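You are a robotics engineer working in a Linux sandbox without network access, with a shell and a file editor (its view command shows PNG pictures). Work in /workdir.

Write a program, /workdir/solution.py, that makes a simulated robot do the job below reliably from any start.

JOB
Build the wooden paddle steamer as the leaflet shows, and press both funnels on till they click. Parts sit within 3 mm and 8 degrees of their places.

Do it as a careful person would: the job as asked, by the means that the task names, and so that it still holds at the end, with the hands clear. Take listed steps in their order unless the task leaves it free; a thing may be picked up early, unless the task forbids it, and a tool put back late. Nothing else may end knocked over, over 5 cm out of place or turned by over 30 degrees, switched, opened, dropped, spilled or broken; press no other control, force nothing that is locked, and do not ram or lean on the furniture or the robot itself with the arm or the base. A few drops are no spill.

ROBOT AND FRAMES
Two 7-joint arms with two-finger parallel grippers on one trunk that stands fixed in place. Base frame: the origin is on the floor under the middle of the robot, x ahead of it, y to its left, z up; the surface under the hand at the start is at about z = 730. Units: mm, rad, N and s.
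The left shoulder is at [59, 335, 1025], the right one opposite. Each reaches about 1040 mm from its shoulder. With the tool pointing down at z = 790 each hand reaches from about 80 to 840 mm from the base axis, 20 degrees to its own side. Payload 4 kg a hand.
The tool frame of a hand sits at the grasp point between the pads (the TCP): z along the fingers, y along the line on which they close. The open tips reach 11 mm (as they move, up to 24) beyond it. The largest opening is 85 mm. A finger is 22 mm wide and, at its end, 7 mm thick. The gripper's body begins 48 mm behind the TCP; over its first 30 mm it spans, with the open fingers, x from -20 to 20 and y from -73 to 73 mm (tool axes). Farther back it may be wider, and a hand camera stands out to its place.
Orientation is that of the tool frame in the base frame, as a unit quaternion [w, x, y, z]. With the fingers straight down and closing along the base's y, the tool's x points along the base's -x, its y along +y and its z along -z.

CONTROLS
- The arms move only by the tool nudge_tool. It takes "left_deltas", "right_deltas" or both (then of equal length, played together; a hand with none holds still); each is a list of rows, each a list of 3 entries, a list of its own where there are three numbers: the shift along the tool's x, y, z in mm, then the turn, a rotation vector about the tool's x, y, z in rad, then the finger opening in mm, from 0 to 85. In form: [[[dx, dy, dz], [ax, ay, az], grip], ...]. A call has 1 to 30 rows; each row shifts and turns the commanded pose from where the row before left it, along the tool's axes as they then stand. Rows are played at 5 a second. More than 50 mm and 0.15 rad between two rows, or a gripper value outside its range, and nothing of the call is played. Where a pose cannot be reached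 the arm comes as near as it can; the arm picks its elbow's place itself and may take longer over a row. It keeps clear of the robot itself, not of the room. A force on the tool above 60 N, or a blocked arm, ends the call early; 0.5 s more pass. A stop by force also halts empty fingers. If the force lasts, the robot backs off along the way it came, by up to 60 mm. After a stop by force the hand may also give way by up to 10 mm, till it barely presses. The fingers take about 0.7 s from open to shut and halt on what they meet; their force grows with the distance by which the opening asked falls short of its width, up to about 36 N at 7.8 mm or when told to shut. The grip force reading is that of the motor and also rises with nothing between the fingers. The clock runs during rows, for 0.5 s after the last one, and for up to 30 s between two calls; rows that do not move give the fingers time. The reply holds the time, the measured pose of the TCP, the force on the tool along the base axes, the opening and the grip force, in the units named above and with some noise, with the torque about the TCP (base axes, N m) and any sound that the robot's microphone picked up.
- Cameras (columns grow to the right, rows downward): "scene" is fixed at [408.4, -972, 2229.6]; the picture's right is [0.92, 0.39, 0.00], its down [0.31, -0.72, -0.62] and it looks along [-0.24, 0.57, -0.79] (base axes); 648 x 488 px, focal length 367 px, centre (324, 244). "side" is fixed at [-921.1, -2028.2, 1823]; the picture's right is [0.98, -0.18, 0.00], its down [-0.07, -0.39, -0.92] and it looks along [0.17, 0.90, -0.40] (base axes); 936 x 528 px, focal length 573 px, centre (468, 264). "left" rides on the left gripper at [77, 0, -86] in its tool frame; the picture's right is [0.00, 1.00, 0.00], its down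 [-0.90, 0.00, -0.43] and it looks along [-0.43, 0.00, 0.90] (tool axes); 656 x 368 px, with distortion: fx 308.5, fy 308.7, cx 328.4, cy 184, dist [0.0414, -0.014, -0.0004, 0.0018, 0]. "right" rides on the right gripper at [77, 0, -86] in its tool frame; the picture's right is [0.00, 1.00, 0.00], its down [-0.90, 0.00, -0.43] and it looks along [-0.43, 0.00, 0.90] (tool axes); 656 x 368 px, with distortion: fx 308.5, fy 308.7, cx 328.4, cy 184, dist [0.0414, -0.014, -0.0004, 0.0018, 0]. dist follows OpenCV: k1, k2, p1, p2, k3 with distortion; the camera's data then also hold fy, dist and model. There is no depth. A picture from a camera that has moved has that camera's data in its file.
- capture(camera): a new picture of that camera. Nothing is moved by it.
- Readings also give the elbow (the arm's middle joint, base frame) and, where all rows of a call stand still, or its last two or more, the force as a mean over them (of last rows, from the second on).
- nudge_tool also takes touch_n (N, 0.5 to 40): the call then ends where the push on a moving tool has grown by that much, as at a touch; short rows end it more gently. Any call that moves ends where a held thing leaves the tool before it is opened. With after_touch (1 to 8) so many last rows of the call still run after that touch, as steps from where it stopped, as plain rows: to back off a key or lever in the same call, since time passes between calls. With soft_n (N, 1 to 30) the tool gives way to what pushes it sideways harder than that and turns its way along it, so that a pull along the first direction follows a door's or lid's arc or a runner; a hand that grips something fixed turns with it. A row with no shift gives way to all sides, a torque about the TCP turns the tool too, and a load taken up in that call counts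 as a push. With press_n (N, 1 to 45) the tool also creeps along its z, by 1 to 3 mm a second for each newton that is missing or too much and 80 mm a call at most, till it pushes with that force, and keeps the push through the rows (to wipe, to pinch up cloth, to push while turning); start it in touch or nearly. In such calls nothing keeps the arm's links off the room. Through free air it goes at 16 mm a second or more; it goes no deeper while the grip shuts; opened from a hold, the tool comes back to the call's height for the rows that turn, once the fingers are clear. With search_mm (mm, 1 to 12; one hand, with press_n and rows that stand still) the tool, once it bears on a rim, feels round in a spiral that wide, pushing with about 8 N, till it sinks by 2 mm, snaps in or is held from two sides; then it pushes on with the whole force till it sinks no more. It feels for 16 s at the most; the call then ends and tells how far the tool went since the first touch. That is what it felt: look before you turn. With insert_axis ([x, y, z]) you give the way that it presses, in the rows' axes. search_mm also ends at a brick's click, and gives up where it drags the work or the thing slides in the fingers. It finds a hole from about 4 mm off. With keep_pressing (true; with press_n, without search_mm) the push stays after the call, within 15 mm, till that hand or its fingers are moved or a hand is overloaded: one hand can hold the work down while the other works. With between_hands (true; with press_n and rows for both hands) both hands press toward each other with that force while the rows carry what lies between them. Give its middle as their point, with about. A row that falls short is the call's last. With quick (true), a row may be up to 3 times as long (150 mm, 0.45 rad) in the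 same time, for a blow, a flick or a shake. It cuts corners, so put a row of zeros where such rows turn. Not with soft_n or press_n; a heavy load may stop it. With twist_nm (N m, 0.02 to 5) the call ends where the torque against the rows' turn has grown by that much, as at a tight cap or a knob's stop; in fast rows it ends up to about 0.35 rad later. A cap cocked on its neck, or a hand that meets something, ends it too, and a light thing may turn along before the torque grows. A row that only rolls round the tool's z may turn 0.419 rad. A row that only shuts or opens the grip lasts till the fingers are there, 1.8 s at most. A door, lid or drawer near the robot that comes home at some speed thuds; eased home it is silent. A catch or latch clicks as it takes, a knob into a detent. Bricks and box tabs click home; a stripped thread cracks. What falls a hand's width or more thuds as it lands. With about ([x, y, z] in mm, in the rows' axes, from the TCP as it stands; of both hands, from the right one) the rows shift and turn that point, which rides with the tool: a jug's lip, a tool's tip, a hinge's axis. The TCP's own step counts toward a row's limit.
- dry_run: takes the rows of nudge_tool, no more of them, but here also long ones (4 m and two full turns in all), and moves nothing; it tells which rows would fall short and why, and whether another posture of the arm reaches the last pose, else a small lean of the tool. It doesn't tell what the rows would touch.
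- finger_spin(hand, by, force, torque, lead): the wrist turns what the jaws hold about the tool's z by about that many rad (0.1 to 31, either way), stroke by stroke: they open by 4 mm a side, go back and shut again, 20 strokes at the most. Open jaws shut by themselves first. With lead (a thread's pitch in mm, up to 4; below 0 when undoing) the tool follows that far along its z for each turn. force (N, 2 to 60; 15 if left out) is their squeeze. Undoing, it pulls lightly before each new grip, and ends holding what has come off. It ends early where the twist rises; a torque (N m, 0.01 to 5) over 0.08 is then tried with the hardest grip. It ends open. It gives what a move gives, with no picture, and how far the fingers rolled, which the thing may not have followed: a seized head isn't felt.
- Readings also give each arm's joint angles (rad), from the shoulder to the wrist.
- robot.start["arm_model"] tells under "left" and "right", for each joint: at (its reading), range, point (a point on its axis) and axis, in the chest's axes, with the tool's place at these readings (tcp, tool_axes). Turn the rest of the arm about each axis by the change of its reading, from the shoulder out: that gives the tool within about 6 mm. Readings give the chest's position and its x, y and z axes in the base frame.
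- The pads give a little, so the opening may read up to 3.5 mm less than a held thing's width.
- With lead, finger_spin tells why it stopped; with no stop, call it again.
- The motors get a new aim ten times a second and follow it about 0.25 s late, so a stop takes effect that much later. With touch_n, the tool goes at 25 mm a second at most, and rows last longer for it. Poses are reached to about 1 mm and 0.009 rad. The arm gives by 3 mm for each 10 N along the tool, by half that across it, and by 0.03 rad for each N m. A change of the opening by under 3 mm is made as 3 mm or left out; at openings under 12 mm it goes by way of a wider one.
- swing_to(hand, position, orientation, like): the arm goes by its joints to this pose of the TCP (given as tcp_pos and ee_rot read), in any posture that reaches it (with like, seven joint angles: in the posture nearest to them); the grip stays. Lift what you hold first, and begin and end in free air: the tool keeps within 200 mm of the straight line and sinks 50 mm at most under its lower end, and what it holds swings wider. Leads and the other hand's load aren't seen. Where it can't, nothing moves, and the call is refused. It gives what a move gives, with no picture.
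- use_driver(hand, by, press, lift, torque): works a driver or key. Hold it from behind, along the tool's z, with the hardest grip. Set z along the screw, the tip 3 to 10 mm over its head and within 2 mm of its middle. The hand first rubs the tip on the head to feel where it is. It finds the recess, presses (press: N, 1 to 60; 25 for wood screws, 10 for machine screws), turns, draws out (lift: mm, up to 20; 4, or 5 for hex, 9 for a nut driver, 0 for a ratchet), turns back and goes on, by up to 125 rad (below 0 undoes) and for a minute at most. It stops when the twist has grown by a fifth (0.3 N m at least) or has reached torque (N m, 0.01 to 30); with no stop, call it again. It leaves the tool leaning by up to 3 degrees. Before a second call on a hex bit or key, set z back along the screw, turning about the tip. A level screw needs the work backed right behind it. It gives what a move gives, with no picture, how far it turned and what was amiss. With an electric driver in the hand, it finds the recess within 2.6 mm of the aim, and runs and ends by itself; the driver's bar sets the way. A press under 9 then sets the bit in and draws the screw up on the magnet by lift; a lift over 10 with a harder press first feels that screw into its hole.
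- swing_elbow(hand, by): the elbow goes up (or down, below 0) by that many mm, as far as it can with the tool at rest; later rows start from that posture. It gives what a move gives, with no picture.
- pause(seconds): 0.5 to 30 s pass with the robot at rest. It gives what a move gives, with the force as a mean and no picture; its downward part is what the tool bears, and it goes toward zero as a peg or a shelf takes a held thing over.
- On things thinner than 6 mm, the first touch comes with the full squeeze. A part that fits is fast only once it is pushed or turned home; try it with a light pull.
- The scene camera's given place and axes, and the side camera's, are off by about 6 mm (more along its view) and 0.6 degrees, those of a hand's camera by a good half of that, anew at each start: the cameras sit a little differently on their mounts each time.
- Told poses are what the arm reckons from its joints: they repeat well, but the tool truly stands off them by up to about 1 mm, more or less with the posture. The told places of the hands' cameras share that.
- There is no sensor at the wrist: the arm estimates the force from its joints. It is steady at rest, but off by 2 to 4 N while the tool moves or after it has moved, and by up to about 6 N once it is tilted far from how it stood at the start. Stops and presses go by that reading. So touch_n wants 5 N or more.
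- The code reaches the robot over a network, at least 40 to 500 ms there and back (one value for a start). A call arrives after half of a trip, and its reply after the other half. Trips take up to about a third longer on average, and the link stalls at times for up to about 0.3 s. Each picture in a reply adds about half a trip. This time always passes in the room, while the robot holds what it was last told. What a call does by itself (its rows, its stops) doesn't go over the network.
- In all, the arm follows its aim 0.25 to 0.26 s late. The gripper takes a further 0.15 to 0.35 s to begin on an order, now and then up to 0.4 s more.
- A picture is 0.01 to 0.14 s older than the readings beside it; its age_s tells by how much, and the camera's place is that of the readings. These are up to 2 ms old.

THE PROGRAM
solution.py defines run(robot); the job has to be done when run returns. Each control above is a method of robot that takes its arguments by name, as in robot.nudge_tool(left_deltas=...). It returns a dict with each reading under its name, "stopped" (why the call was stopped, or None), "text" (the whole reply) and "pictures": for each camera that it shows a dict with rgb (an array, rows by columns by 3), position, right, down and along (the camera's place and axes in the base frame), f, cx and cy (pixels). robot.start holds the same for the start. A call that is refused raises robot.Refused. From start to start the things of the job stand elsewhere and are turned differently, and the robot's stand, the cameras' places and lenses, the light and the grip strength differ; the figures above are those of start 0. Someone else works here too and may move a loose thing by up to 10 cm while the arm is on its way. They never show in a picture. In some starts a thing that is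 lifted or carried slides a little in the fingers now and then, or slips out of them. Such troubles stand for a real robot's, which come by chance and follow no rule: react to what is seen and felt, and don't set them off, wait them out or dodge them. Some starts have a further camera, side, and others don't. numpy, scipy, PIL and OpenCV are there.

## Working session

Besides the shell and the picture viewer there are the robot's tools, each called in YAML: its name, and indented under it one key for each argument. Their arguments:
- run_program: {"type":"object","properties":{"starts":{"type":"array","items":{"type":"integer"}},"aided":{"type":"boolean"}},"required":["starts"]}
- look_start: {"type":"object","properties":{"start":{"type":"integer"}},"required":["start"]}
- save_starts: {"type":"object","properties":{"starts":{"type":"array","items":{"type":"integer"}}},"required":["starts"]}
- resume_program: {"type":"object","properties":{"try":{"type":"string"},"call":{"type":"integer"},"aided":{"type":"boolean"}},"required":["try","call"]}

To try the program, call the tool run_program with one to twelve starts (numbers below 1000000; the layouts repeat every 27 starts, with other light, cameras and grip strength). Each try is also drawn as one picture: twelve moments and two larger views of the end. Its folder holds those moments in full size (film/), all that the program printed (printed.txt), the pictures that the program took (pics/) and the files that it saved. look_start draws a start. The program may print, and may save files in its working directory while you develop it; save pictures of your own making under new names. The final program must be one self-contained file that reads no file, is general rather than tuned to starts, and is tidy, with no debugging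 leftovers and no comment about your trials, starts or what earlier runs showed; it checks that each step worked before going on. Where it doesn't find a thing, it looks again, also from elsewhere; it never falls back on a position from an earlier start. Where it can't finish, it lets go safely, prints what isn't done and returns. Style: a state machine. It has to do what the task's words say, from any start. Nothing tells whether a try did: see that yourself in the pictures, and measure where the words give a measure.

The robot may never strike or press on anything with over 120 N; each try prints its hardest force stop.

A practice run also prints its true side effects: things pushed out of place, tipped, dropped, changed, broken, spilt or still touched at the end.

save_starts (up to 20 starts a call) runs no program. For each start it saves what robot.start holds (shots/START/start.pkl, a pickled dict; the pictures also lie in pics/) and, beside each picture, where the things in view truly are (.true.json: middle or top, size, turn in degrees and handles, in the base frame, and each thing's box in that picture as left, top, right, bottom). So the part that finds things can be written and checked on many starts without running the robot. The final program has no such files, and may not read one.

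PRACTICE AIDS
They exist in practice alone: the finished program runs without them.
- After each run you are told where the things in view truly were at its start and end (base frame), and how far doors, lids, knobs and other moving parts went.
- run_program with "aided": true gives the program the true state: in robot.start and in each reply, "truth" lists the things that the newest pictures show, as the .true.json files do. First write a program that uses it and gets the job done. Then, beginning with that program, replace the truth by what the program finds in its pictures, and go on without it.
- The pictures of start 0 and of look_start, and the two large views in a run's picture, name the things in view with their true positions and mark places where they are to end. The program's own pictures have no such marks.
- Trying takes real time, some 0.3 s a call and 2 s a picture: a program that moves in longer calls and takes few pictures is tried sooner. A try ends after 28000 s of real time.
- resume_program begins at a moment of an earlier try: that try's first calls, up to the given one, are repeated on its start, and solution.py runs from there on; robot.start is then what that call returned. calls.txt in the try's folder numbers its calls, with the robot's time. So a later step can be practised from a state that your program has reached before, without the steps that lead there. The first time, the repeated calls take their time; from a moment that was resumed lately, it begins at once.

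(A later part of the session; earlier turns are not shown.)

View /workdir/v/a.png

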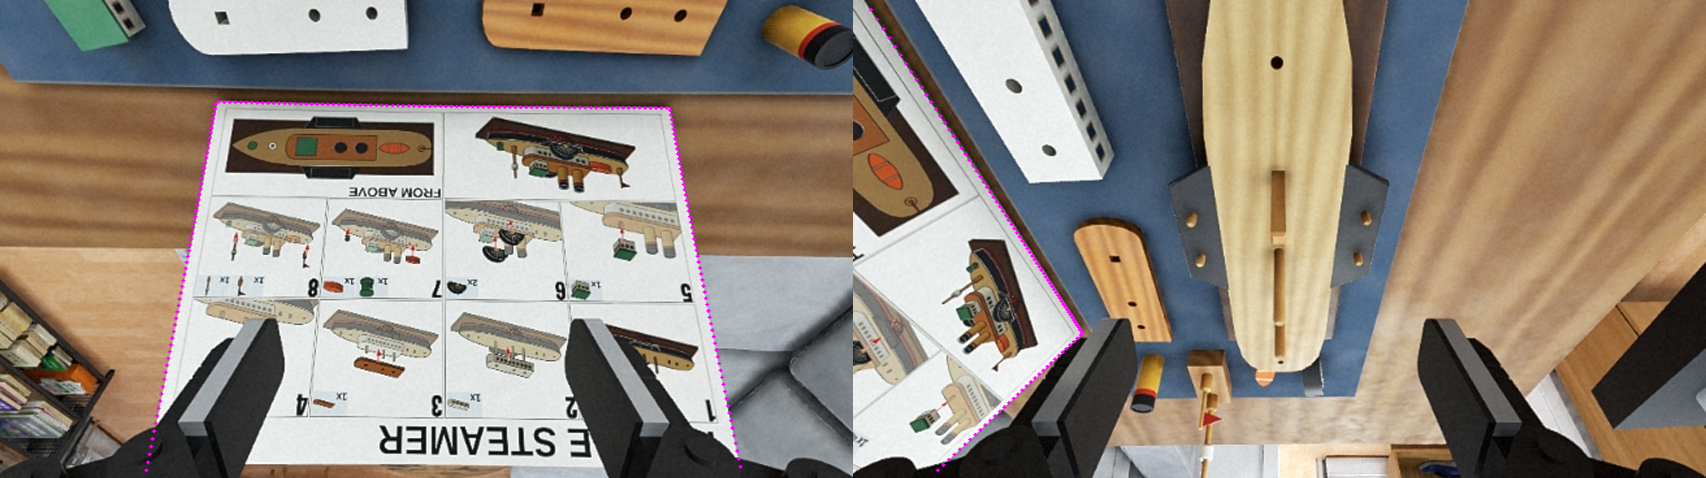

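```bash
cd /workdir; ls -la . src runs; cat src/a_geom.py
```

```text
.:
total 140
drwxr-xr-x  8 agent agent 4096 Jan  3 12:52 .
drwxr-xr-x 22 root  root  4096 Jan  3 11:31 ..
-rw-r--r--  1 agent agent 6060 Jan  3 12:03 cal5.pkl
-rw-r--r--  1 agent agent 5830 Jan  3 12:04 cal5b.pkl
-rw-r--r--  1 agent agent  383 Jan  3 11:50 ex1.py
-rw-r--r--  1 agent agent 1718 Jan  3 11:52 ex2.py
-rw-r--r--  1 agent agent 2928 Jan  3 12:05 ex3.py
-rw-r--r--  1 agent agent 2971 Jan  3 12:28 ex4.py
-rw-r--r--  1 agent agent 2243 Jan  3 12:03 id1.py
-rw-r--r--  1 agent agent  818 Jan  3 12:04 id2.py
-rw-r--r--  1 agent agent 4801 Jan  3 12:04 id3.py
-rw-r--r--  1 agent agent 1167 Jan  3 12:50 id4.py
-rw-r--r--  1 agent agent 1463 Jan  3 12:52 id5.py
-rw-r--r--  1 agent agent 3832 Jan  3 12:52 ident.py
-rw-r--r--  1 agent agent  874 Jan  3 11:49 lay.py
-rw-r--r--  1 agent agent 2202 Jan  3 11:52 lib0.py
-rw-r--r--  1 agent agent 1856 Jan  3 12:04 o2.py
-rw-r--r--  1 agent agent  619 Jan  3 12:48 o3.py
-rw-r--r--  1 agent agent 6251 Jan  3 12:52 old_geom.py
-rw-r--r--  1 agent agent 4446 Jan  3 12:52 old_view.py
drwxr-xr-x  2 agent agent 4096 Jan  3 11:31 pics
drwxr-xr-x  8 agent agent 4096 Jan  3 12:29 runs
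drwxr-xr-x 29 agent agent 4096 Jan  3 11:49 shots
-rw-r--r--  1 agent agent  821 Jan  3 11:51 show.py
-rw-r--r--  1 agent agent 5173 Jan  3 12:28 solution.py
drwxr-xr-x  2 agent agent 4096 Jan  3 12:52 src
drwxr-xr-x  3 agent agent 4096 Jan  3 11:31 start0
-rw-r--r--  1 agent agent 1064 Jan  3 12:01 tools.py
drwxr-xr-x  2 agent agent 4096 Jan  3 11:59 v

runs:
total 32
drwxr-xr-x 8 agent agent 4096 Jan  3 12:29 .
drwxr-xr-x 8 agent agent 4096 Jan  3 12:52 ..
drwxr-xr-x 3 agent agent 4096 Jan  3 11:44 002_start1
drwxr-xr-x 4 agent agent 4096 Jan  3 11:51 004_start0
drwxr-xr-x 4 agent agent 4096 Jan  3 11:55 005_start0
drwxr-xr-x 4 agent agent 4096 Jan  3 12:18 006_start0
drwxr-xr-x 4 agent agent 4096 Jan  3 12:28 007_start0
drwxr-xr-x 4 agent agent 4096 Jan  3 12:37 008_start0

src:
total 40
drwxr-xr-x 2 agent agent 4096 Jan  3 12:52 .
drwxr-xr-x 8 agent agent 4096 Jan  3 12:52 ..
-rw-r--r-- 1 agent agent 8483 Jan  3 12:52 a_geom.py
-rw-r--r-- 1 agent agent 9878 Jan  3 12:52 b_models.py
-rw-r--r-- 1 agent agent 4446 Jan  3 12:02 c_view.py
from functools import cached_property, lru_cache
from itertools import product

import cv2
import numpy as np
from scipy.spatial import ConvexHull
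from scipy.spatial.transform import Rotation

# ---------------------------------------------------------------- geometry

EX, EY, EZ = np.eye(3)


def rot(v):
    return Rotation.from_rotvec(np.asarray(v, float)).as_matrix()


def rotvec(R):
    return Rotation.from_matrix(R).as_rotvec()


def unit(v):
    v = np.asarray(v, float)
    return v / (np.linalg.norm(v, axis=-1, keepdims=True) + 1e-12)


def frame(p=(0, 0, 0), R=None):
    T = np.eye(4)
    T[:3, 3] = p
    if R is not None:
        T[:3, :3] = R
    return T


def planar(x, y, z, yaw):
    return frame((x, y, z), rot(EZ * yaw))


def inv(T):
    return frame(-T[:3, :3].T @ T[:3, 3], T[:3, :3].T)


def apply(T, P):
    return np.asarray(P, float) @ T[:3, :3].T + T[:3, 3]


def shifted(T, d):
    return frame(T[:3, 3] + d, T[:3, :3])


def twisted(T, d, about=None):
    """T shifted by d[:3] and turned by d[3:] about a point, in the outer frame's axes."""
    about = T[:3, 3] if about is None else about
    R = rot(d[3:])
    return frame(R @ (T[:3, 3] - about) + about + d[:3], R @ T[:3, :3])


def yaw_of(T):
    return np.arctan2(T[1, 0], T[0, 0])


def wrapped(a):
    return (a + np.pi) % (2 * np.pi) - np.pi


def apart(A, B):
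    """Distance and angle between two poses."""
    return np.linalg.norm(A[:3, 3] - B[:3, 3]), np.linalg.norm(rotvec(A[:3, :3].T @ B[:3, :3]))


def angle(a, b):
    return np.arccos(np.clip(unit(a) @ unit(b), -1, 1))


def circle(r, x=0.0, y=0.0, n=24):
    a = np.arange(n) * 2 * np.pi / n
    r = r * 2 / (1 + np.cos(np.pi / n))
    return np.c_[x + r * np.cos(a), y + r * np.sin(a)]


def oblong(x0, x1, y0, y1):
    return np.array([(x0, y0), (x1, y0), (x1, y1), (x0, y1)], float)


def square(h, x=0.0, y=0.0):
    return oblong(x - h, x + h, y - h, y + h)


def mirrored(half):
    """An outline from its half-widths, given as (x, y) from stern to bow."""
    half = np.array(half, float)
    return np.vstack([half * (1, -1), half[::-1]])


def at(outline, z):
    return np.c_[outline, np.full(len(outline), float(z))]


class Shape:
    """A rigid thing: convex solids, and the edges that a camera may see on it."""

    def __init__(self, spacing=2.5, grain=1.8, skin=0.25):
        self.spacing, self.grain, self.skin = spacing, grain, skin
        self.solids = []
        self.faces = []
        self.marks = []
        self.lines = []

    def loft(self, rings, colours, edges=True, cap=None):
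        """Add a convex solid through rings of corners, with a colour for each band."""
        rings = [np.asarray(r, float) for r in rings]
        if isinstance(colours, str):
            colours = [colours] * (len(rings) - 1)
        corners = np.vstack(rings)
        middle = corners.mean(0)
        planes = ConvexHull(corners).equations
        planes = planes[np.unique(planes.round(3), axis=0, return_index=True)[1]]
        self.solids.append((corners, planes, middle, np.linalg.norm(corners - middle, axis=1).max()))

        def face(poly, colour):
            n = unit(np.cross(poly - poly.mean(0), np.roll(poly, -1, 0) - poly.mean(0)).sum(0))
            n = n if n @ (poly.mean(0) - middle) > 0 else -n
            self.faces.append((poly, n, colour))
            return n, colour

        count = len(rings[0])
        bands = [[face(rings[0], colours[0])] * count]
        for a, b, colour in zip(rings, rings[1:], colours):
            bands.append([face(np.array([a[i - 1], a[i], b[i], b[i - 1]]), colour) for i in range(count)])
        bands.append([face(rings[-1], cap or colours[-1])] * count)
        if edges:
            for k, ring in enumerate(rings):
                for i in range(count):
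                    self._line(ring[i - 1], ring[i], bands[k][i], bands[k + 1][i])
                    if k:
                        self._line(rings[k - 1][i], ring[i], bands[k][i], bands[k][(i + 1) % count])
        return self

    def _line(self, a, b, one, other):
        sharp = one[0] @ other[0] < 0.5 or one[1] != other[1]
        self.lines.append((a, b, one[0], other[0], sharp))

    def prism(self, outline, z0, z1, colour, **more):
        return self.loft([at(outline, z0), at(outline, z1)], colour, **more)

    def turned(self, profile, colours, x=0.0, y=0.0, n=24, **more):
        return self.loft([at(circle(r, x, y, n), z) for r, z in profile], colours, **more)

    def mark(self, poly, normal, colour, edges=True):
        """Add a painted patch or the mouth of a hole."""
        poly, normal = np.asarray(poly, float), np.asarray(normal, float)
        self.marks.append((poly, normal, colour))
        self.faces.append((poly + 0.05 * normal, normal, colour))
        if edges:
            self.lines += [(poly[i - 1], poly[i], normal, normal, True) for i in range(len(poly))]
        return self

    def done(self):
        """Lay points along the edges."""
        self.corners = np.vstack([s[0] for s in self.solids])
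        self.middle = (self.corners.min(0) + self.corners.max(0)) / 2
        self.radius = np.linalg.norm(self.corners - self.middle, axis=1).max()
        a, b, n1, n2, sharp = map(np.array, zip(*self.lines))
        length = np.linalg.norm(b - a, axis=1)
        counts = np.maximum(1, np.round(length / self.spacing)).astype(int)
        k = np.repeat(np.arange(len(a)), counts)
        t = np.concatenate([(np.arange(c) + 0.5) / c for c in counts])[:, None]
        self.points = a[k] * (1 - t) + b[k] * t
        self.tangents, self.n1, self.n2, self.sharp = unit(b - a)[k], n1[k], n2[k], sharp[k]
        self.weights = np.minimum(1, length / counts / self.spacing)[k]
        return self

    @cached_property
    def surface(self):
        """Points all over the outside, about one grain apart."""
        found = []
        for poly, _, _ in self.faces:
            for i in range(1, len(poly) - 1):
                a, b, c = poly[0], poly[i], poly[i + 1]
                steps = [int(np.linalg.norm(d) / self.grain * 1.5) + 2 for d in (c - b, max(b - a, c - a, key=np.linalg.norm))]
                u, v = (g.reshape(-1, 1) for g in np.meshgrid(*(np.linspace(0, 1, n) for n in steps)))
                found.append(a + v * (b - a + u * (c - b)))
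        P = np.vstack([self.corners] + found)
        return P[np.unique(np.round(P / self.grain), axis=0, return_index=True)[1]]

    @cached_property
    def paint(self):
        """Evenly spread points on the outside, with their normals and colours."""
        random = np.random.default_rng(0)
        tiles = [(poly[[0, i, i + 1]], normal, colour) for poly, normal, colour in self.faces
                 for i in range(1, len(poly) - 1)]
        corners, normals, colours = map(np.array, zip(*tiles))
        area = np.linalg.norm(np.cross(corners[:, 1] - corners[:, 0], corners[:, 2] - corners[:, 0]), axis=1)
        k = random.choice(len(area), 700, p=area / area.sum())
        P = np.einsum("ij,ijk->ik", random.dirichlet((1, 1, 1), len(k)), corners[k])
        covered = np.zeros(len(k), bool)
        for _, planes, _, _ in self.solids:
            covered |= (((P + 0.3 * normals[k]) @ planes[:, :3].T + planes[:, 3]) < 0).all(1)
        for poly, normal, _ in self.marks:
            side = np.cross(np.roll(poly, -1, 0) - poly, P[:, None] - poly) @ normal
            covered |= (abs((P - poly[0]) @ normal) < 0.02) & ((side > 0).all(1) | (side < 0).all(1))
        k, P = k[~covered], P[~covered]
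        return P, normals[k], np.array([list(COLOURS).index(c) for c in colours[k]])

    def hides(self, eye, P):
        """Which points lie behind or inside this shape, seen from eye (all in its own frame)."""
        hidden = np.zeros(len(P), bool)
        D = P - eye
        DD = (D * D).sum(1)
        for _, planes, middle, radius in self.solids:
            t = np.clip(D @ (middle - eye) / DD, 0, 1)
            miss = np.linalg.norm(eye - middle + D * t[:, None], axis=1)
            near = np.flatnonzero(~hidden & (miss < radius + 2 * abs(self.skin)))
            if len(near):
                start = planes[:, :3] @ eye + planes[:, 3] + self.skin
                slope = D[near] @ planes[:, :3].T
                t = -start / np.where(abs(slope) < 1e-9, 1e-9, slope)
                enter = np.where(slope < 0, t, 0).max(1)
                leave = np.where(slope >= 0, t, 1).min(1)
                hidden[near] = enter < np.minimum(leave, 1)
        return hidden
```

```bash
cd /workdir; cat src/b_models.py; echo ------; cat src/c_view.py
```

```text
# ---------------------------------------------------------------- the hand and the kit

TABLE = 730.0
BOARD_THICKNESS = 9.0
DECK = 52.0
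HOLDER_HEIGHT = 22.0
PAD_LENGTH, PAD_WIDTH = 36.5, 22.0
FULL_OPENING = 85.0


def tip_reach(opening):
    """How far the finger tips stand beyond the TCP; the linkage swings them forward as they shut."""
    return np.sqrt(57.5 ** 2 - (opening / 2 - 5.7) ** 2) - 33.4


@lru_cache(maxsize=None)
def hand_shape(opening):
    """The gripper, its camera and the wrist in the tool frame, at a whole number of millimetres."""
    half, tip = opening / 2, tip_reach(opening)
    crank = np.radians(-7 + 46 * (1 - opening / FULL_OPENING))
    knuckle = np.array([30.6 + 31.7 * np.cos(crank), -83.5 + 31.7 * np.sin(crank)])
    joint, heel = np.array([half + 7.5, tip - 43.5]), np.array([half + 25.5, tip - 50.5])
    shape = Shape(1.5, grain=4.0, skin=-1.2)

    def plate(side, thickness, outline):
        outline = np.asarray(outline, float)
        outline = outline[ConvexHull(outline).vertices] * (side, 1)
        shape.loft([np.c_[np.full(len(outline), x), outline] for x in (-thickness, thickness)], "black", edges=False)

    def link(*ends):
        return np.vstack([circle(r, *end, n=8) for end, r in ends])

    for side in (-1, 1):
        plate(side, 11, oblong(half, half + 7, tip - PAD_LENGTH, tip))
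        plate(side, 8, oblong(half + 7, half + 13, tip - 40, tip - 6))
        plate(side, 15, link((joint, 7), (heel, 6.5)))
        plate(side, 14, link((heel, 6.5), (knuckle, 8)))
        plate(side, 14, link((joint, 6), ((13.2, -77.5), 7)))
        plate(side, 20, link((0.6 * joint + 0.4 * np.array([13.2, -77.5]), 6), ((13.2, -77.5), 7)))
        plate(side, 8, link(((30.6, -83.5), 8), (knuckle, 8)))
        strip = oblong(side * (half + 1.3), side * (half + 6.6), tip - 36.0, tip - 2.2)
        shape.mark(np.c_[np.full(4, 11.0), strip], EX, "white")
    plate(1, 15, [(-20, -48), (20, -48), (42, -80), (38, -100), (-38, -100), (-42, -80)])
    shape.turned([(38, -98), (38, -140)], "black", n=12, edges=False)
    shape.turned([(42, -140), (46, -240)], "white", n=12, edges=False)
    shape.prism(oblong(-57, -30, -19, 19), -117, -78, "black", edges=False)
    shape.prism(oblong(33, 83, -48, 48), -160, -137, "white", edges=False)
    shape.done()
    in_sight = list(shape.solids)
    shape.prism(oblong(60, 100, -17, 17), -113, -80, "black", edges=False)
    shape.solids = in_sight
    return shape


def hull_shape():
    shape = Shape(3.0)
    deck = mirrored([(-200.2, 12.4), (-196.3, 22.2), (-186.5, 31.1), (-168.1, 38.3), (-137.8, 41.3), (87.2, 41.3),
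                     (120, 37.3), (155.3, 27.2), (182.2, 14.3), (200.2, 2.4)])
    shape.prism(oblong(-205, 205, -60, 60), 0, 10, "brown", edges=False)
    shape.loft([at(deck * (0.94, 0.8), 10), at(deck, DECK)], "black", edges=False)
    shape.mark(at(deck, DECK), EZ, "deck")

    def pin(x, y, radius, height):
        profile = [(radius, DECK), (radius, DECK + height - 1.7), (radius - 1.2, DECK + height)]
        shape.turned(profile, "wood", x, y, n=12)

    for side in (-1, 1):
        sponson = np.array([(-61.7, 41.2), (61.7, 41.2), (43.4, 69.4), (-43.4, 69.4)]) * (1, side)
        shape.prism(sponson, DECK - 6, DECK, "black", edges=False).mark(at(sponson, DECK + 0.06), EZ, "black")
        for x in (-20, 20):
            pin(x, 58 * side, 3.0, 9)
    for x, radius, height in ((-139, 2.9, 9), (-111, 2.9, 9), (-58, 3.85, 62), (-16, 3.85, 62), (160, 2.9, 11.5)):
        pin(x, 0, radius, height)
    shape.loft([at(square(h, 52), DECK + z) for h, z in ((4, 0), (4, 54.2), (2.8, 56))], "wood")
    for x in (-180, 120):
        shape.mark(at(circle(2.85, x, 0, 12), DECK + 0.06), EZ, "black")
    return shape.done()


def plank_shape(half_length, half_width, height, colour):
    """The saloon and the sun deck: square aft, rounded forward, with holes for the three posts."""
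    nose = [(half_length - 18.7 * (1 - np.sin(t)), half_width * np.cos(t)) for t in np.linspace(0, 1.55, 9)]
    shape = Shape().prism(mirrored([(-half_length, half_width)] + nose), 0, height, colour)
    for z, normal in ((0, -EZ), (height, EZ)):
        for hole in (circle(3.95, -61, 0, 16), circle(3.95, -19, 0, 16), square(4.1, 49)):
            shape.mark(at(hole, z), normal, "black")
    return shape


def saloon_shape():
    shape = plank_shape(85.2, 25.2, 30, "white")
    for i, side in product(range(9), (-1, 1)):
        window = oblong(-75.2, -66.7, 12.9, 22.4) + (15.48 * i, 0)
        shape.mark(np.insert(window, 1, 25.2 * side, axis=1), side * EY, "black")
    return shape.done()


def funnel_shape():
    shape = Shape(2.0).turned([(12.9, z) for z in (0, 44, 50.1, 62)], ["yellow", "red", "black"], n=32)
    return shape.mark(at(circle(4.2, n=12), 0), -EZ, "black").done()


def wheelhouse_shape():
    shape = Shape(2.0).prism(square(18.1), 0, 28.3, "white").prism(square(20), 28.3, 31.6, "green")
    for quarter, i in product(range(4), (-1, 0, 1)):
        R = rot(EZ * quarter * np.pi / 2)
        window = oblong(-3.1, 3.1, 13.2, 21.6) + (11.05 * i, 0)
        shape.mark(np.insert(window, 0, 18.1, axis=1) @ R.T, R @ EX, "black")
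    return shape.mark(at(square(4.2), 0), -EZ, "black").done()


def paddle_box_shape():
    arc = np.linspace(0, np.pi, 13)
    shape = Shape(2.0).loft([np.c_[38.5 * np.cos(arc), np.full(13, y), 38.3 * np.sin(arc)] for y in (-11, 11)], "black")
    for side, i in product((-1, 1), range(-4, 5)):
        ray = oblong(-1.25, 1.25, 9.5, 28.5)
        shape.mark(np.insert(ray, 1, 11 * side, axis=1) @ rot(EY * 0.32 * i).T + 4.1 * EZ, side * EY, "white")
    return shape.done()


def lifeboat_shape():
    half = [(0, 11.9), (9.2, 11.2), (16.9, 9.4), (23, 7), (27.6, 4.4), (30.7, 0.5)]
    outline = mirrored([(-x, y) for x, y in half[:0:-1]] + half)
    shape = Shape(2.0).loft([at(outline * (0.96, 0.89), 0), at(outline, 18.2)], "orange")
    for x in (-11, 11):
        shape.mark(at(oblong(x - 1.25, x + 1.25, -10, 10), 18.2), EZ, "white")
    return shape.done()


def capstan_shape():
    shape = Shape(1.5)
    for radius, z0, z1 in ((8.8, 0, 2.5), (7.2, 2.5, 17.5), (9, 17.5, 20.1)):
        shape.turned([(radius, z0), (radius, z1)], "green")
    return shape.mark(at(circle(3, n=12), 0), -EZ, "black").done()


def staff_shape(foot, head, height):
    """A pole on a collar, with a peg under it. The origin is where the collar bears on the deck."""
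    shape = Shape(2.0, grain=1.5).turned([(1.9, -14), (2.8, -12.5), (2.8, 0)], "wood", n=12)
    return shape.turned([(6.8, 0), (6.8, 18)], "wood").turned([(foot, 18), (head, height)], "wood", n=12)


def mast_shape():
    return staff_shape(3.9, 2.8, 105).turned([(8.1, 63), (8.1, 76.8)], "white").done()


def flagstaff_shape():
    flag = [[(-2.2, y, 44.5), (-2.2, y, 60.2), (-23.5, y, 52)] for y in (-0.9, 0.9)]
    return staff_shape(2.6, 2.1, 62.2).loft(flag, "red").done()


def leaflet_shape():
    """The leaflet on its stand; the origin is the middle of its lower edge, and it leans along y."""
    ends = [np.c_[np.full(3, x), [(0, 0), (LEAFLET[2], 0), LEAFLET[1:]]] for x in (-LEAFLET[0], LEAFLET[0])]
    return Shape(6.0, grain=3.0).loft(ends, "white").done()


LEAFLET = (200.0, 220.0, 266.0)


def patch(across, width, span, heights):
    """Where the pads may bear: the axis they close along, the width there and points midway between them."""
    along = np.cross(across, EZ)
    grid = product(np.arange(-span, span + 0.1, 2.0), np.arange(heights[0], heights[1] + 0.1, 1.0))
    return across, width, np.array([u * along + z * EZ for u, z in grid])


ON_SIDE, ON_END, UPSIDE_DOWN = rot(EX * np.pi / 2), rot(EY * np.pi / 2), rot(EX * np.pi)


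class Kind:
    """A sort of thing: its shape, the number of turns about z that leave it alike (0 if round),
    where it may be gripped, how deep it goes onto its pins and how it can lie when not upright."""

    def __init__(self, name, shape, fold, patches=(), depth=0.0, lies=()):
        self.name, self.shape, self.fold, self.patches, self.depth, self.lies = name, shape, fold, patches, depth, lies
        self.turns = [rot(EZ * a) for a in np.arange(fold or 24) * 2 * np.pi / (fold or 24)]


HULL = Kind("hull", hull_shape(), 1)
BOARD = Kind("board", Shape(8.0, grain=2.0).prism(oblong(-380, 380, -162.5, 162.5), -BOARD_THICKNESS, 0, "blue").done(), 2)
LEAFLET_STAND = Kind("leaflet", leaflet_shape(), 1)
HOLDER = Kind("mast holder", Shape().prism(oblong(-52, 52, -21, 21), 0, HOLDER_HEIGHT, "wood").done(), 2)
SALOON = Kind("saloon block", saloon_shape(), 1, [patch(EY, 50, 56, (1, 29))], 62)
SUN_DECK = Kind("sun deck", plank_shape(91, 28.1, 10, "teak").done(), 1, [patch(EY, 56, 60, (1, 10))], 32)
FUNNEL = Kind("funnel", funnel_shape(), 0, [patch(EY, 26, 0, (1, 61))], 22)
WHEELHOUSE = Kind("wheelhouse", wheelhouse_shape(), 4, [patch(EY, 40, 18, (29, 31))], 16)
PADDLE_BOX = Kind("paddle box", paddle_box_shape(), 2, [patch(EY, 22, 16, (2, 35)), patch(EX, 76, 10, (1, 9))], 9)
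LIFEBOAT = Kind("lifeboat", lifeboat_shape(), 2, [patch(EY, 24, 2, (3, 18))], 9)
CAPSTAN = Kind("capstan", capstan_shape(), 0, [patch(EY, 18, 0, (1, 20))], 11.5)
MAST = Kind("mast", mast_shape(), 0, [patch(EY, 16, 0, (63, 77)), patch(EY, 14, 0, (1, 18))], 14)
FLAGSTAFF = Kind("flagstaff", flagstaff_shape(), 1,
                 [patch(rot(EZ * a) @ EY, 14, 0, (1, 18)) for a in np.radians((0, 20, -20, 40, -40))], 14)

# The leaflet's steps 2 to 8: what goes where, in the hull's frame (x to the bow, z up from the board).
STEPS = [
    [(SALOON, (3, 0, DECK))],
    [(SUN_DECK, (3, 0, DECK + 30))],
    [(FUNNEL, (-58, 0, DECK + 40)), (FUNNEL, (-16, 0, DECK + 40))],
    [(WHEELHOUSE, (52, 0, DECK + 40))],
    [(PADDLE_BOX, (0, 58, DECK)), (PADDLE_BOX, (0, -58, DECK))],
    [(CAPSTAN, (160, 0, DECK)), (LIFEBOAT, (-125, 0, DECK))],
    [(MAST, (120, 0, DECK)), (FLAGSTAFF, (-180, 0, DECK))],
]
------


# ---------------------------------------------------------------- pictures

CAMERA_PITCH = 0.4450
MOUNT = frame((77, 0, -86), rot(-EY * CAMERA_PITCH) @ np.array([[0, -1, 0], [1, 0, 0], [0, 0, 1.0]]))


class View:
    """One picture of a hand camera, with the pose of the hand that took it."""

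    def __init__(self, picture, hand, opening, mounts):
        self.hand, self.opening, self.mounts = hand, opening, mounts
        self.rgb = np.asarray(picture["rgb"], np.float32)
        self.smooth = cv2.GaussianBlur(self.rgb, (0, 0), 0.6)
        self.size = np.array(self.rgb.shape[1::-1])
        self.focal = np.array([picture["f"], picture.get("fy", picture["f"])], float)
        self.centre = np.array([picture["cx"], picture["cy"]], float)
        self.dist = np.array(picture.get("dist", np.zeros(5)), float)
        axes = Rotation.from_matrix(np.array([picture["right"], picture["down"], picture["along"]]).T)
        self.tool = frame(picture["position"], axes.as_matrix()) @ inv(MOUNT)

    @property
    def camera(self):
        return self.tool @ self.mounts[self.hand]

    def pixels(self, C):
        """Pixels of points in the camera's frame."""
        z = np.maximum(C[..., 2], 1.0)
        x, y = np.clip(C[..., 0] / z, -1.6, 1.6), np.clip(C[..., 1] / z, -1.2, 1.2)
        k1, k2, p1, p2, k3 = self.dist
        r = x * x + y * y
        s = 1 + r * (k1 + r * (k2 + r * k3))
        u = x * s + 2 * p1 * x * y + p2 * (r + 2 * x * x)
        v = y * s + p1 * (r + 2 * y * y) + 2 * p2 * x * y
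        return np.stack([u, v], -1) * self.focal + self.centre

    def project(self, P):
        return self.pixels(apply(inv(self.camera), P))

    def inside(self, uv, border=4):
        return ((uv > border) & (uv < self.size - 1 - border)).all(-1)

    def edges(self, shape, T, others=()):
        """Indices of the shape's edge points that are in plain sight, with pixels and edge normals."""
        to_camera = inv(self.camera) @ T
        eye = inv(to_camera)[:3, 3]
        sight = unit(eye - shape.points)
        a, b = (sight * shape.n1).sum(1), (sight * shape.n2).sum(1)
        k = np.flatnonzero((a * b < 0) | (shape.sharp & (a > 0.12) & (b > 0.12)))
        C = apply(to_camera, shape.points[k])
        k = k[(C[:, 2] > 20) & self.inside(self.pixels(C))]
        k = k[~shape.hides(eye, shape.points[k])]
        for other, pose in others:
            into = inv(pose) @ T
            k = k[~other.hides(apply(into, eye), apply(into, shape.points[k]), getattr(other, "skin", 0.25))]
        uv = self.pixels(apply(to_camera, shape.points[k]))
        along = self.pixels(apply(to_camera, shape.points[k] + 0.1 * shape.tangents[k])) - uv
        seen = np.linalg.norm(along, axis=1) > 0.02
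        return k[seen], uv[seen], unit(along[seen, ::-1] * (1, -1))

    def snap_to_edges(self, uv, normal, reach):
        """How far along its normal each point lies from an edge in the picture, and that edge's strength."""
        if not len(uv):
            return np.zeros(0), np.zeros(0)
        steps = np.arange(-reach - 1.5, reach + 1.6, 0.5)
        line = uv[:, None] + normal[:, None] * steps[:, None]
        side = normal[:, None, ::-1] * (1, -1)
        profile = 0
        for s in (-1, 0, 1):
            q = (line + s * side).astype(np.float32)
            profile = profile + cv2.remap(self.smooth, q[..., 0], q[..., 1], cv2.INTER_CUBIC,
                                          borderMode=cv2.BORDER_REPLICATE) / 3
        level = profile[:, 2:].mean(2) + profile[:, :-2].mean(2)
        slope = np.linalg.norm(profile[:, 2:] - profile[:, :-2], axis=2) * np.sqrt(200 / (level + 50))
        steps = steps[2:-2]
        mid = slope[:, 1:-1]
        peak = (mid >= slope[:, :-2]) & (mid > slope[:, 2:])
        merit = peak * mid * np.exp(-0.5 * (steps / (0.7 * reach)) ** 2)
        j = merit.argmax(1)
        i = np.arange(len(uv))
        left, top, right = slope[i, j], slope[i, j + 1], slope[i, j + 2]
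        offset = steps[j] + 0.25 * (left - right) / np.minimum(left - 2 * top + right, -1e-6)
        found = merit[i, j] > 0
        return np.where(found, offset, 0), top * found

    def pull(self, P, normal):
        """Pixels that each point moves along its edge normal for 1 mm along each base axis."""
        camera = self.camera
        C = apply(inv(camera), P)
        g = normal * self.focal / C[:, 2:]
        return np.c_[g, -(g * C[:, :2]).sum(1) / C[:, 2]] @ camera[:3, :3].T
```

```bash
cd /workdir; cat ident.py; echo -----; cat solution.py; echo ----; cat show.py; cat lib0.py; ls runs/005_start0 runs/008_start0 shots/0 shots/0/pics
```

```text
exec(open('old_geom.py').read()+open('old_view.py').read())
import pickle
from show import montage
np.set_printoptions(suppress=True,linewidth=170,precision=3)
def crude_hand(w=85):
    s=Shape()
    for g in(-1,1):
        y=sorted([g*(w/2-1),g*(w/2+10)]); s.prism(oblong(-13,13,*y),-30,13+13*(w<70),'black',edges=False)
        y=sorted([g*(w/2-8),g*(w/2+35)]); s.loft([at(oblong(-20,20,*y),-60),at(oblong(-15,15,*sorted([g*(w/2),g*(w/2+22)])),-8)],'black',edges=False)
    s.prism(oblong(-24,24,-80,80),-130,-38,'black',edges=False)
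    s.skin=-1.5
    return s.done()
def overlay(v,items,others=(),sc=3,crop=None,reach=2):
    im=cv2.resize(v.rgb.astype(np.uint8),None,fx=sc,fy=sc,interpolation=cv2.INTER_CUBIC)
    al=[]
    for sh,T in items:
        k,uv,n=v.edges(sh,T,[o for o in others if o[0] is not sh]); al.append(uv)
        for q in uv: cv2.circle(im,tuple(np.round(((q+.5)*sc-.5)*8).astype(int)),10,(255,0,255),-1,cv2.LINE_AA,3)
    if crop:
        al=np.vstack(al)
        if not len(al): return im[:10,:10]
        c=((al.min(0)+al.max(0))/2*sc).astype(int)
        im=cv2.getRectSubPix(im,crop,(float(c[0]),float(c[1])))
    return im
def identify(build,par,free,T,views,mounts,cal=False,pose_dof=(0,1,2,5),reaches=(8,6,4,3,2,2,2),others=(),wob=(0.3,0.001),prior=3.0):
    """par: dict"""
    names=list(free)
    hands=sorted({v.hand for v in views})
    par0=dict(par)
    wobs=[np.zeros(6) for v in views]
    for reach in reaches:
        sh=build(par).done()
        dP=[]
        for n in names:
            p=dict(par);p[n]+=0.01; dP.append((build(p).done(sh.counts).points-sh.points)/0.01)
        dP=np.array(dP).reshape(len(names),len(sh.points),3)
        npar=len(names)+6+6*len(hands)+6*len(views)
        A=np.zeros((npar,npar));b=np.zeros(npar);res=[]
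        for vi,v in enumerate(views):
            k,uv,n=v.edges(sh,T,[(crude_hand(v.opening),v.tool)]+list(others))
            if len(k)<3: res.append(np.nan);continue
            off,st=v.snap_to_edges(uv,n,reach)
            P=apply(T,sh.points[k]);g=v.pull(P,n)
            J=np.zeros((len(k),npar))
            J[:,:len(names)]=np.einsum('pkj,kj->kp',dP[:,k],g@T[:3,:3])
            o=len(names);J[:,o:o+3]=g;J[:,o+3:o+6]=np.cross(P-T[:3,3],g)
            Rt=v.tool[:3,:3]
            Jt=-np.c_[g@Rt,np.cross(P-v.tool[:3,3],g)@Rt]
            o+=6+6*hands.index(v.hand);J[:,o:o+6]=Jt
            o=len(names)+6+6*len(hands)+6*vi;J[:,o:o+6]=Jt
            w=sh.weights[k]*np.clip((st-6)/30,0,1)/(1+(off/(0.25*reach))**2)/0.6**2/4
            A+=J.T@(J*w[:,None]);b+=J.T@(w*off);res.append(np.sqrt((w*off**2).sum()/max(w.sum(),1e-9)))
        sig=np.r_[[prior]*len(names),[(30 if i<3 else 1) if i in pose_dof else 1e-6 for i in range(6)],([5]*3+[.02]*3 if cal else [1e-6]*6)*len(hands),([wob[0]]*3+[wob[1]]*3)*len(views)]
        x0=np.r_[[par[n]-par0[n] for n in names],np.zeros(6+6*len(hands)),np.concatenate(wobs)]
        d=np.linalg.solve(A+np.diag(1/sig**2),b-x0/sig**2); sd=np.sqrt(np.diag(np.linalg.inv(A+np.diag(1/sig**2))))
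        for i,n in enumerate(names): par[n]+=d[i]
        o=len(names);T=twisted(T,d[o:o+6]);o+=6
        for h in hands: mounts[h]=twisted(mounts[h],d[o:o+6],np.zeros(3));o+=6
        for vi,v in enumerate(views):
            v.tool=v.tool@twisted(np.eye(4),d[o:o+6]);wobs[vi]+=d[o:o+6];o+=6
    print('res',np.array(res))
    print('{'+', '.join(f"{n}={par[n]:.2f}({sd[i]:.2f})" for i,n in enumerate(names))+'}')
    print('T',T[:3,3],np.degrees(rotvec(T[:3,:3])))
    if cal:
        for h in hands: D=mounts[h]@inv(MOUNT);print(h,mounts[h][:3,3]-MOUNT[:3,3],np.degrees(rotvec(D[:3,:3])))
        print('wob',np.array(wobs).std(0)*[1,1,1,1000,1000,1000])
    return par,T
def load(run,mounts):
    P=pickle.load(open(run+'/mypics.pkl','rb'))
    return [View(p,p['cam'],p.get('w',85),mounts) for p in P]
-----
import numpy as np, pickle, time
from scipy.spatial.transform import Rotation as Rot
def qR(q): return Rot.from_quat([q[1],q[2],q[3],q[0]]).as_matrix()
def Rz(a): return Rot.from_rotvec([0,0,a]).as_matrix()
def Ry(a): return Rot.from_rotvec([0,a,0]).as_matrix()
def Rx(a): return Rot.from_rotvec([a,0,0]).as_matrix()
DOWN=np.diag([-1.,1,-1])
CAM=np.array([77.,0,-86])
class Bot:
    def __init__(s,robot):
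        s.r=robot; s.last=robot.start; s.grip={'left':85,'right':85}; s.n=0; s.pics=[]
    def pose(s,h): return np.array(s.last[h+'_tcp_pos'],float),qR(s.last[h+'_ee_rot'])
    def rows(s,p0,R0,p1,R1,g,step=45,astep=0.14):
        rv=Rot.from_matrix(R0.T@R1).as_rotvec()
        n=int(max(1,np.ceil(np.linalg.norm(p1-p0)/step),np.ceil(np.linalg.norm(rv)/astep)))
        out=[];R=R0
        for i in range(n):
            out.append([list(map(float,R.T@(p1-p0)/n)),list(map(float,rv/n)),float(g)])
            R=R@Rot.from_rotvec(rv/n).as_matrix()
        return out
    def nudge(s,h,rows,**k):
        s.last=s.r.nudge_tool(**{h+'_deltas':rows},**k); return s.last
    def move(s,h,p,R,g=None,step=45,**k):
        if g is not None: s.grip[h]=g
        p0,R0=s.pose(h); rows=s.rows(p0,R0,np.array(p,float),R,s.grip[h],step)
        while rows:
            r=s.nudge(h,rows[:30],**k); rows=rows[30:]
            if r['stopped']: print('stopped',r['stopped']); break
        p1,R1=s.pose(h)
        print(h,'move err',np.round(p1-p,1),np.round(Rot.from_matrix(R1@R.T).as_rotvec(),3),'t',r['time_s'],list(r.get('pictures',{})))
        return r
    def snap(s,c,tag=''):
        r=s.r.capture(camera=c); p=dict(r['pictures'][c]); p['tag']=tag; p['cam']=c
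        for k in ('truth',): 
            if k in r: p[k]=r[k]
        if c in('left','right'): p['tcp']=s.pose(c)
        s.pics.append(p); return p
    def save(s): pickle.dump(s.pics,open('mypics.pkl','wb'))
    def camat(s,h,c,R,**k): return s.move(h,np.array(c)-R@CAM,R,**k)
def lookR(az,el):
    """tool axes for a camera that looks toward azimuth az, el off the vertical"""
    return Rz(az)@Ry(-(el-np.radians(25.5)))@DOWN
def turn(b,h,ang,g=None):
    n=int(np.ceil(abs(ang)/0.4))
    b.nudge(h,[[[0,0,0],[0,0,ang/n],b.grip[h]]]*n)
def ext(w): return 11+np.sqrt(57.5**2-(37-(85.4-w)/2)**2)-44
def tool(spin,az=0,lean=0):
    az=np.radians(az)
    return Rot.from_rotvec(np.radians(lean)*np.array([np.sin(az),-np.cos(az),0])).as_matrix()@Rz(np.radians(spin))@Rz(np.pi)@DOWN
def run(robot):
    b=Bot(robot)
    def go(h,p,R,**k):
        p0,R0=b.pose(h);rows=b.rows(p0,R0,np.array(p,float),R,b.grip[h],140,.4)
        r=robot.dry_run(**{h+'_deltas':rows})
        if 'every row' not in r['text']: print('NO',h,p,r['text']); return False
        b.move(h,p,R,**k); print('    ',b.last[h+'_joint angles']); return True
    def snap(h):
        p=b.snap(h);o='left' if h=='right' else 'right';p['other']=b.pose(o);p['ow']=b.last[o+'_grip_width'];p['w']=b.last[h+'_grip_width']
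    def look(h,t,d,el):
        R=tool(90,-90,el-25.5) if h=='left' else tool(-90,90,el-25.5)
        v=R@np.array([-.43,0,.903])
        return go(h,np.array(t)-v*d-R@CAM,R)
    try:
        go('left',[450,350,1050],DOWN);turn(b,'left',-1.5*np.pi)
        P=np.array([560,-80,930.])
        go('right',P,DOWN)
        assert look('left',P+[0,0,70],300,80);snap('left')
        turn(b,'right',np.pi/2);snap('left')
        turn(b,'right',np.pi/2)
        for w in(85,56,24,0):
            b.grip['right']=w;b.nudge('right',[[[0,0,0],[0,0,0],w]]);snap('right')
        turn(b,'right',np.pi/2)
        for w in(0,24,56,85):
            b.grip['right']=w;b.nudge('right',[[[0,0,0],[0,0,0],w]]);snap('left')
        turn(b,'right',-np.pi/2)
        def show(h,o,x,y,spin,w,ht,op,sg,zs=739,lean=0):
            R=tool(spin,0,lean)
            p=np.array([x,y,zs+ht])-ext(w)*R[:,2]
            b.grip[h]=op
            assert go(h,[x-40,y,890],R);snap(h);assert go(h,p+[0,0,40],R);b.move(h,p,R,step=15,touch_n=10)
            if b.last['stopped']: go(h,[x-40,y,890],R);return
            b.grip[h]=0;r=b.nudge(h,[[[0,0,0],[0,0,0],0]]);print('grip',r[h+'_grip_width'],r[h+'_grasp_force'],r[h+'_wrist_force']);snap(h)
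            assert go(h,p+[0,0,50],R);assert go(h,[x-40,y,930],R)
            Q=np.array([580,-100*sg,980.]);R2=tool(spin,90*sg,65)
            if go(h,Q,R2):
                if look(o,Q+R2[:,2]*(ht+24),165+40*(ht>50),88): snap(o)
                snap(h)
                look(o,[580,130*sg,980],200,80)
            assert go(h,[x-40,y,930],R);assert go(h,p+[0,0,40],R);b.move(h,p+[0,0,.5],R,step=10,touch_n=8)
            b.grip[h]=op;b.nudge(h,[[[0,0,0],[0,0,0],op]]);go(h,p+[0,0,50],R);go(h,[x-40,y,930],R)
        show('right','left',743,-379,4,40,12,65,1)
        show('right','left',542,-372,72,22,20,50,1)
        show('right','left',604,-365,82,18,6,45,1)
        show('right','left',669,-369,82,26,40,50,1)
        show('right','left',758,-233,85,50,10,75,1)
        go('right',[500,-300,1000],tool(0));go('right',[500,-300,1000],tool(-90));go('left',[500,300,1000],tool(0))
        show('left','right',683,174,-104,24,4,50,-1)
        show('left','right',758.5,212.5,0,16,62,40,-1,761,10)
    finally: b.save()
----
import sys,pickle,numpy as np,cv2
def montage(ims,cols,scale=1,rot=False,out='v/a.png'):
    L=[]
    for i,im in enumerate(ims):
        if rot: im=im[::-1,::-1]
        im=cv2.resize(np.ascontiguousarray(im),None,fx=scale,fy=scale,interpolation=cv2.INTER_CUBIC)
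        L.append(im)
    H=max(i.shape[0] for i in L);W=max(i.shape[1] for i in L)
    rows=(len(L)+cols-1)//cols
    M=np.zeros((rows*H,cols*W,3),np.uint8)
    for i,im in enumerate(L): M[i//cols*H:i//cols*H+im.shape[0],i%cols*W:i%cols*W+im.shape[1]]=im
    cv2.imwrite(out,M[:,:,::-1])
if __name__=='__main__':
    P=pickle.load(open(sys.argv[1]+'/mypics.pkl','rb'))
    idx=eval(sys.argv[2]); 
    montage([P[i]['rgb'] for i in idx],int(sys.argv[3]),float(sys.argv[4]),len(sys.argv)>5 and sys.argv[5]=='r', sys.argv[6] if len(sys.argv)>6 else 'v/a.png')
import numpy as np, pickle, time
from scipy.spatial.transform import Rotation as Rot
def qR(q): return Rot.from_quat([q[1],q[2],q[3],q[0]]).as_matrix()
def Rz(a): return Rot.from_rotvec([0,0,a]).as_matrix()
def Ry(a): return Rot.from_rotvec([0,a,0]).as_matrix()
def Rx(a): return Rot.from_rotvec([a,0,0]).as_matrix()
DOWN=np.diag([-1.,1,-1])
CAM=np.array([77.,0,-86])
class Bot:
    def __init__(s,robot):
        s.r=robot; s.last=robot.start; s.grip={'left':85,'right':85}; s.n=0; s.pics=[]
    def pose(s,h): return np.array(s.last[h+'_tcp_pos'],float),qR(s.last[h+'_ee_rot'])
    def rows(s,p0,R0,p1,R1,g,step=45,astep=0.14):
        rv=Rot.from_matrix(R0.T@R1).as_rotvec()
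        n=int(max(1,np.ceil(np.linalg.norm(p1-p0)/step),np.ceil(np.linalg.norm(rv)/astep)))
        out=[];R=R0
        for i in range(n):
            out.append([list(map(float,R.T@(p1-p0)/n)),list(map(float,rv/n)),float(g)])
            R=R@Rot.from_rotvec(rv/n).as_matrix()
        return out
    def nudge(s,h,rows,**k):
        s.last=s.r.nudge_tool(**{h+'_deltas':rows},**k); return s.last
    def move(s,h,p,R,g=None,step=45,**k):
        if g is not None: s.grip[h]=g
        p0,R0=s.pose(h); rows=s.rows(p0,R0,np.array(p,float),R,s.grip[h],step)
        while rows:
            r=s.nudge(h,rows[:30],**k); rows=rows[30:]
            if r['stopped']: print('stopped',r['stopped']); break
        p1,R1=s.pose(h)
        print(h,'move err',np.round(p1-p,1),np.round(Rot.from_matrix(R1@R.T).as_rotvec(),3),'t',r['time_s'],list(r.get('pictures',{})))
        return r
    def snap(s,c,tag=''):
        r=s.r.capture(camera=c); p=dict(r['pictures'][c]); p['tag']=tag; p['cam']=c
        for k in ('truth',): 
            if k in r: p[k]=r[k]
        if c in('left','right'): p['tcp']=s.pose(c)
        s.pics.append(p); return p
    def save(s): pickle.dump(s.pics,open('mypics.pkl','wb'))
    def camat(s,h,c,R,**k): return s.move(h,np.array(c)-R@CAM,R,**k)
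def lookR(az,el):
    """tool axes for a camera that looks toward azimuth az, el off the vertical"""
    return Rz(az)@Ry(-(el-np.radians(25.5)))@DOWN
def turn(b,h,ang,g=None):
    n=int(np.ceil(abs(ang)/0.4))
    b.nudge(h,[[[0,0,0],[0,0,ang/n],b.grip[h]]]*n)
runs/005_start0:
calls.txt
film
film.png
mypics.pkl
pics
printed.txt
solution.py

runs/008_start0:
calls.txt
film
film.png
mypics.pkl
pics
printed.txt
solution.py

shots/0:
pics
start.pkl

shots/0/pics:
000_left.json
000_left.png
000_left.true.json
000_right.json
000_right.png
000_right.true.json
000_scene.json
000_scene.png
000_scene.true.json
000_side.json
000_side.png
000_side.true.json
```

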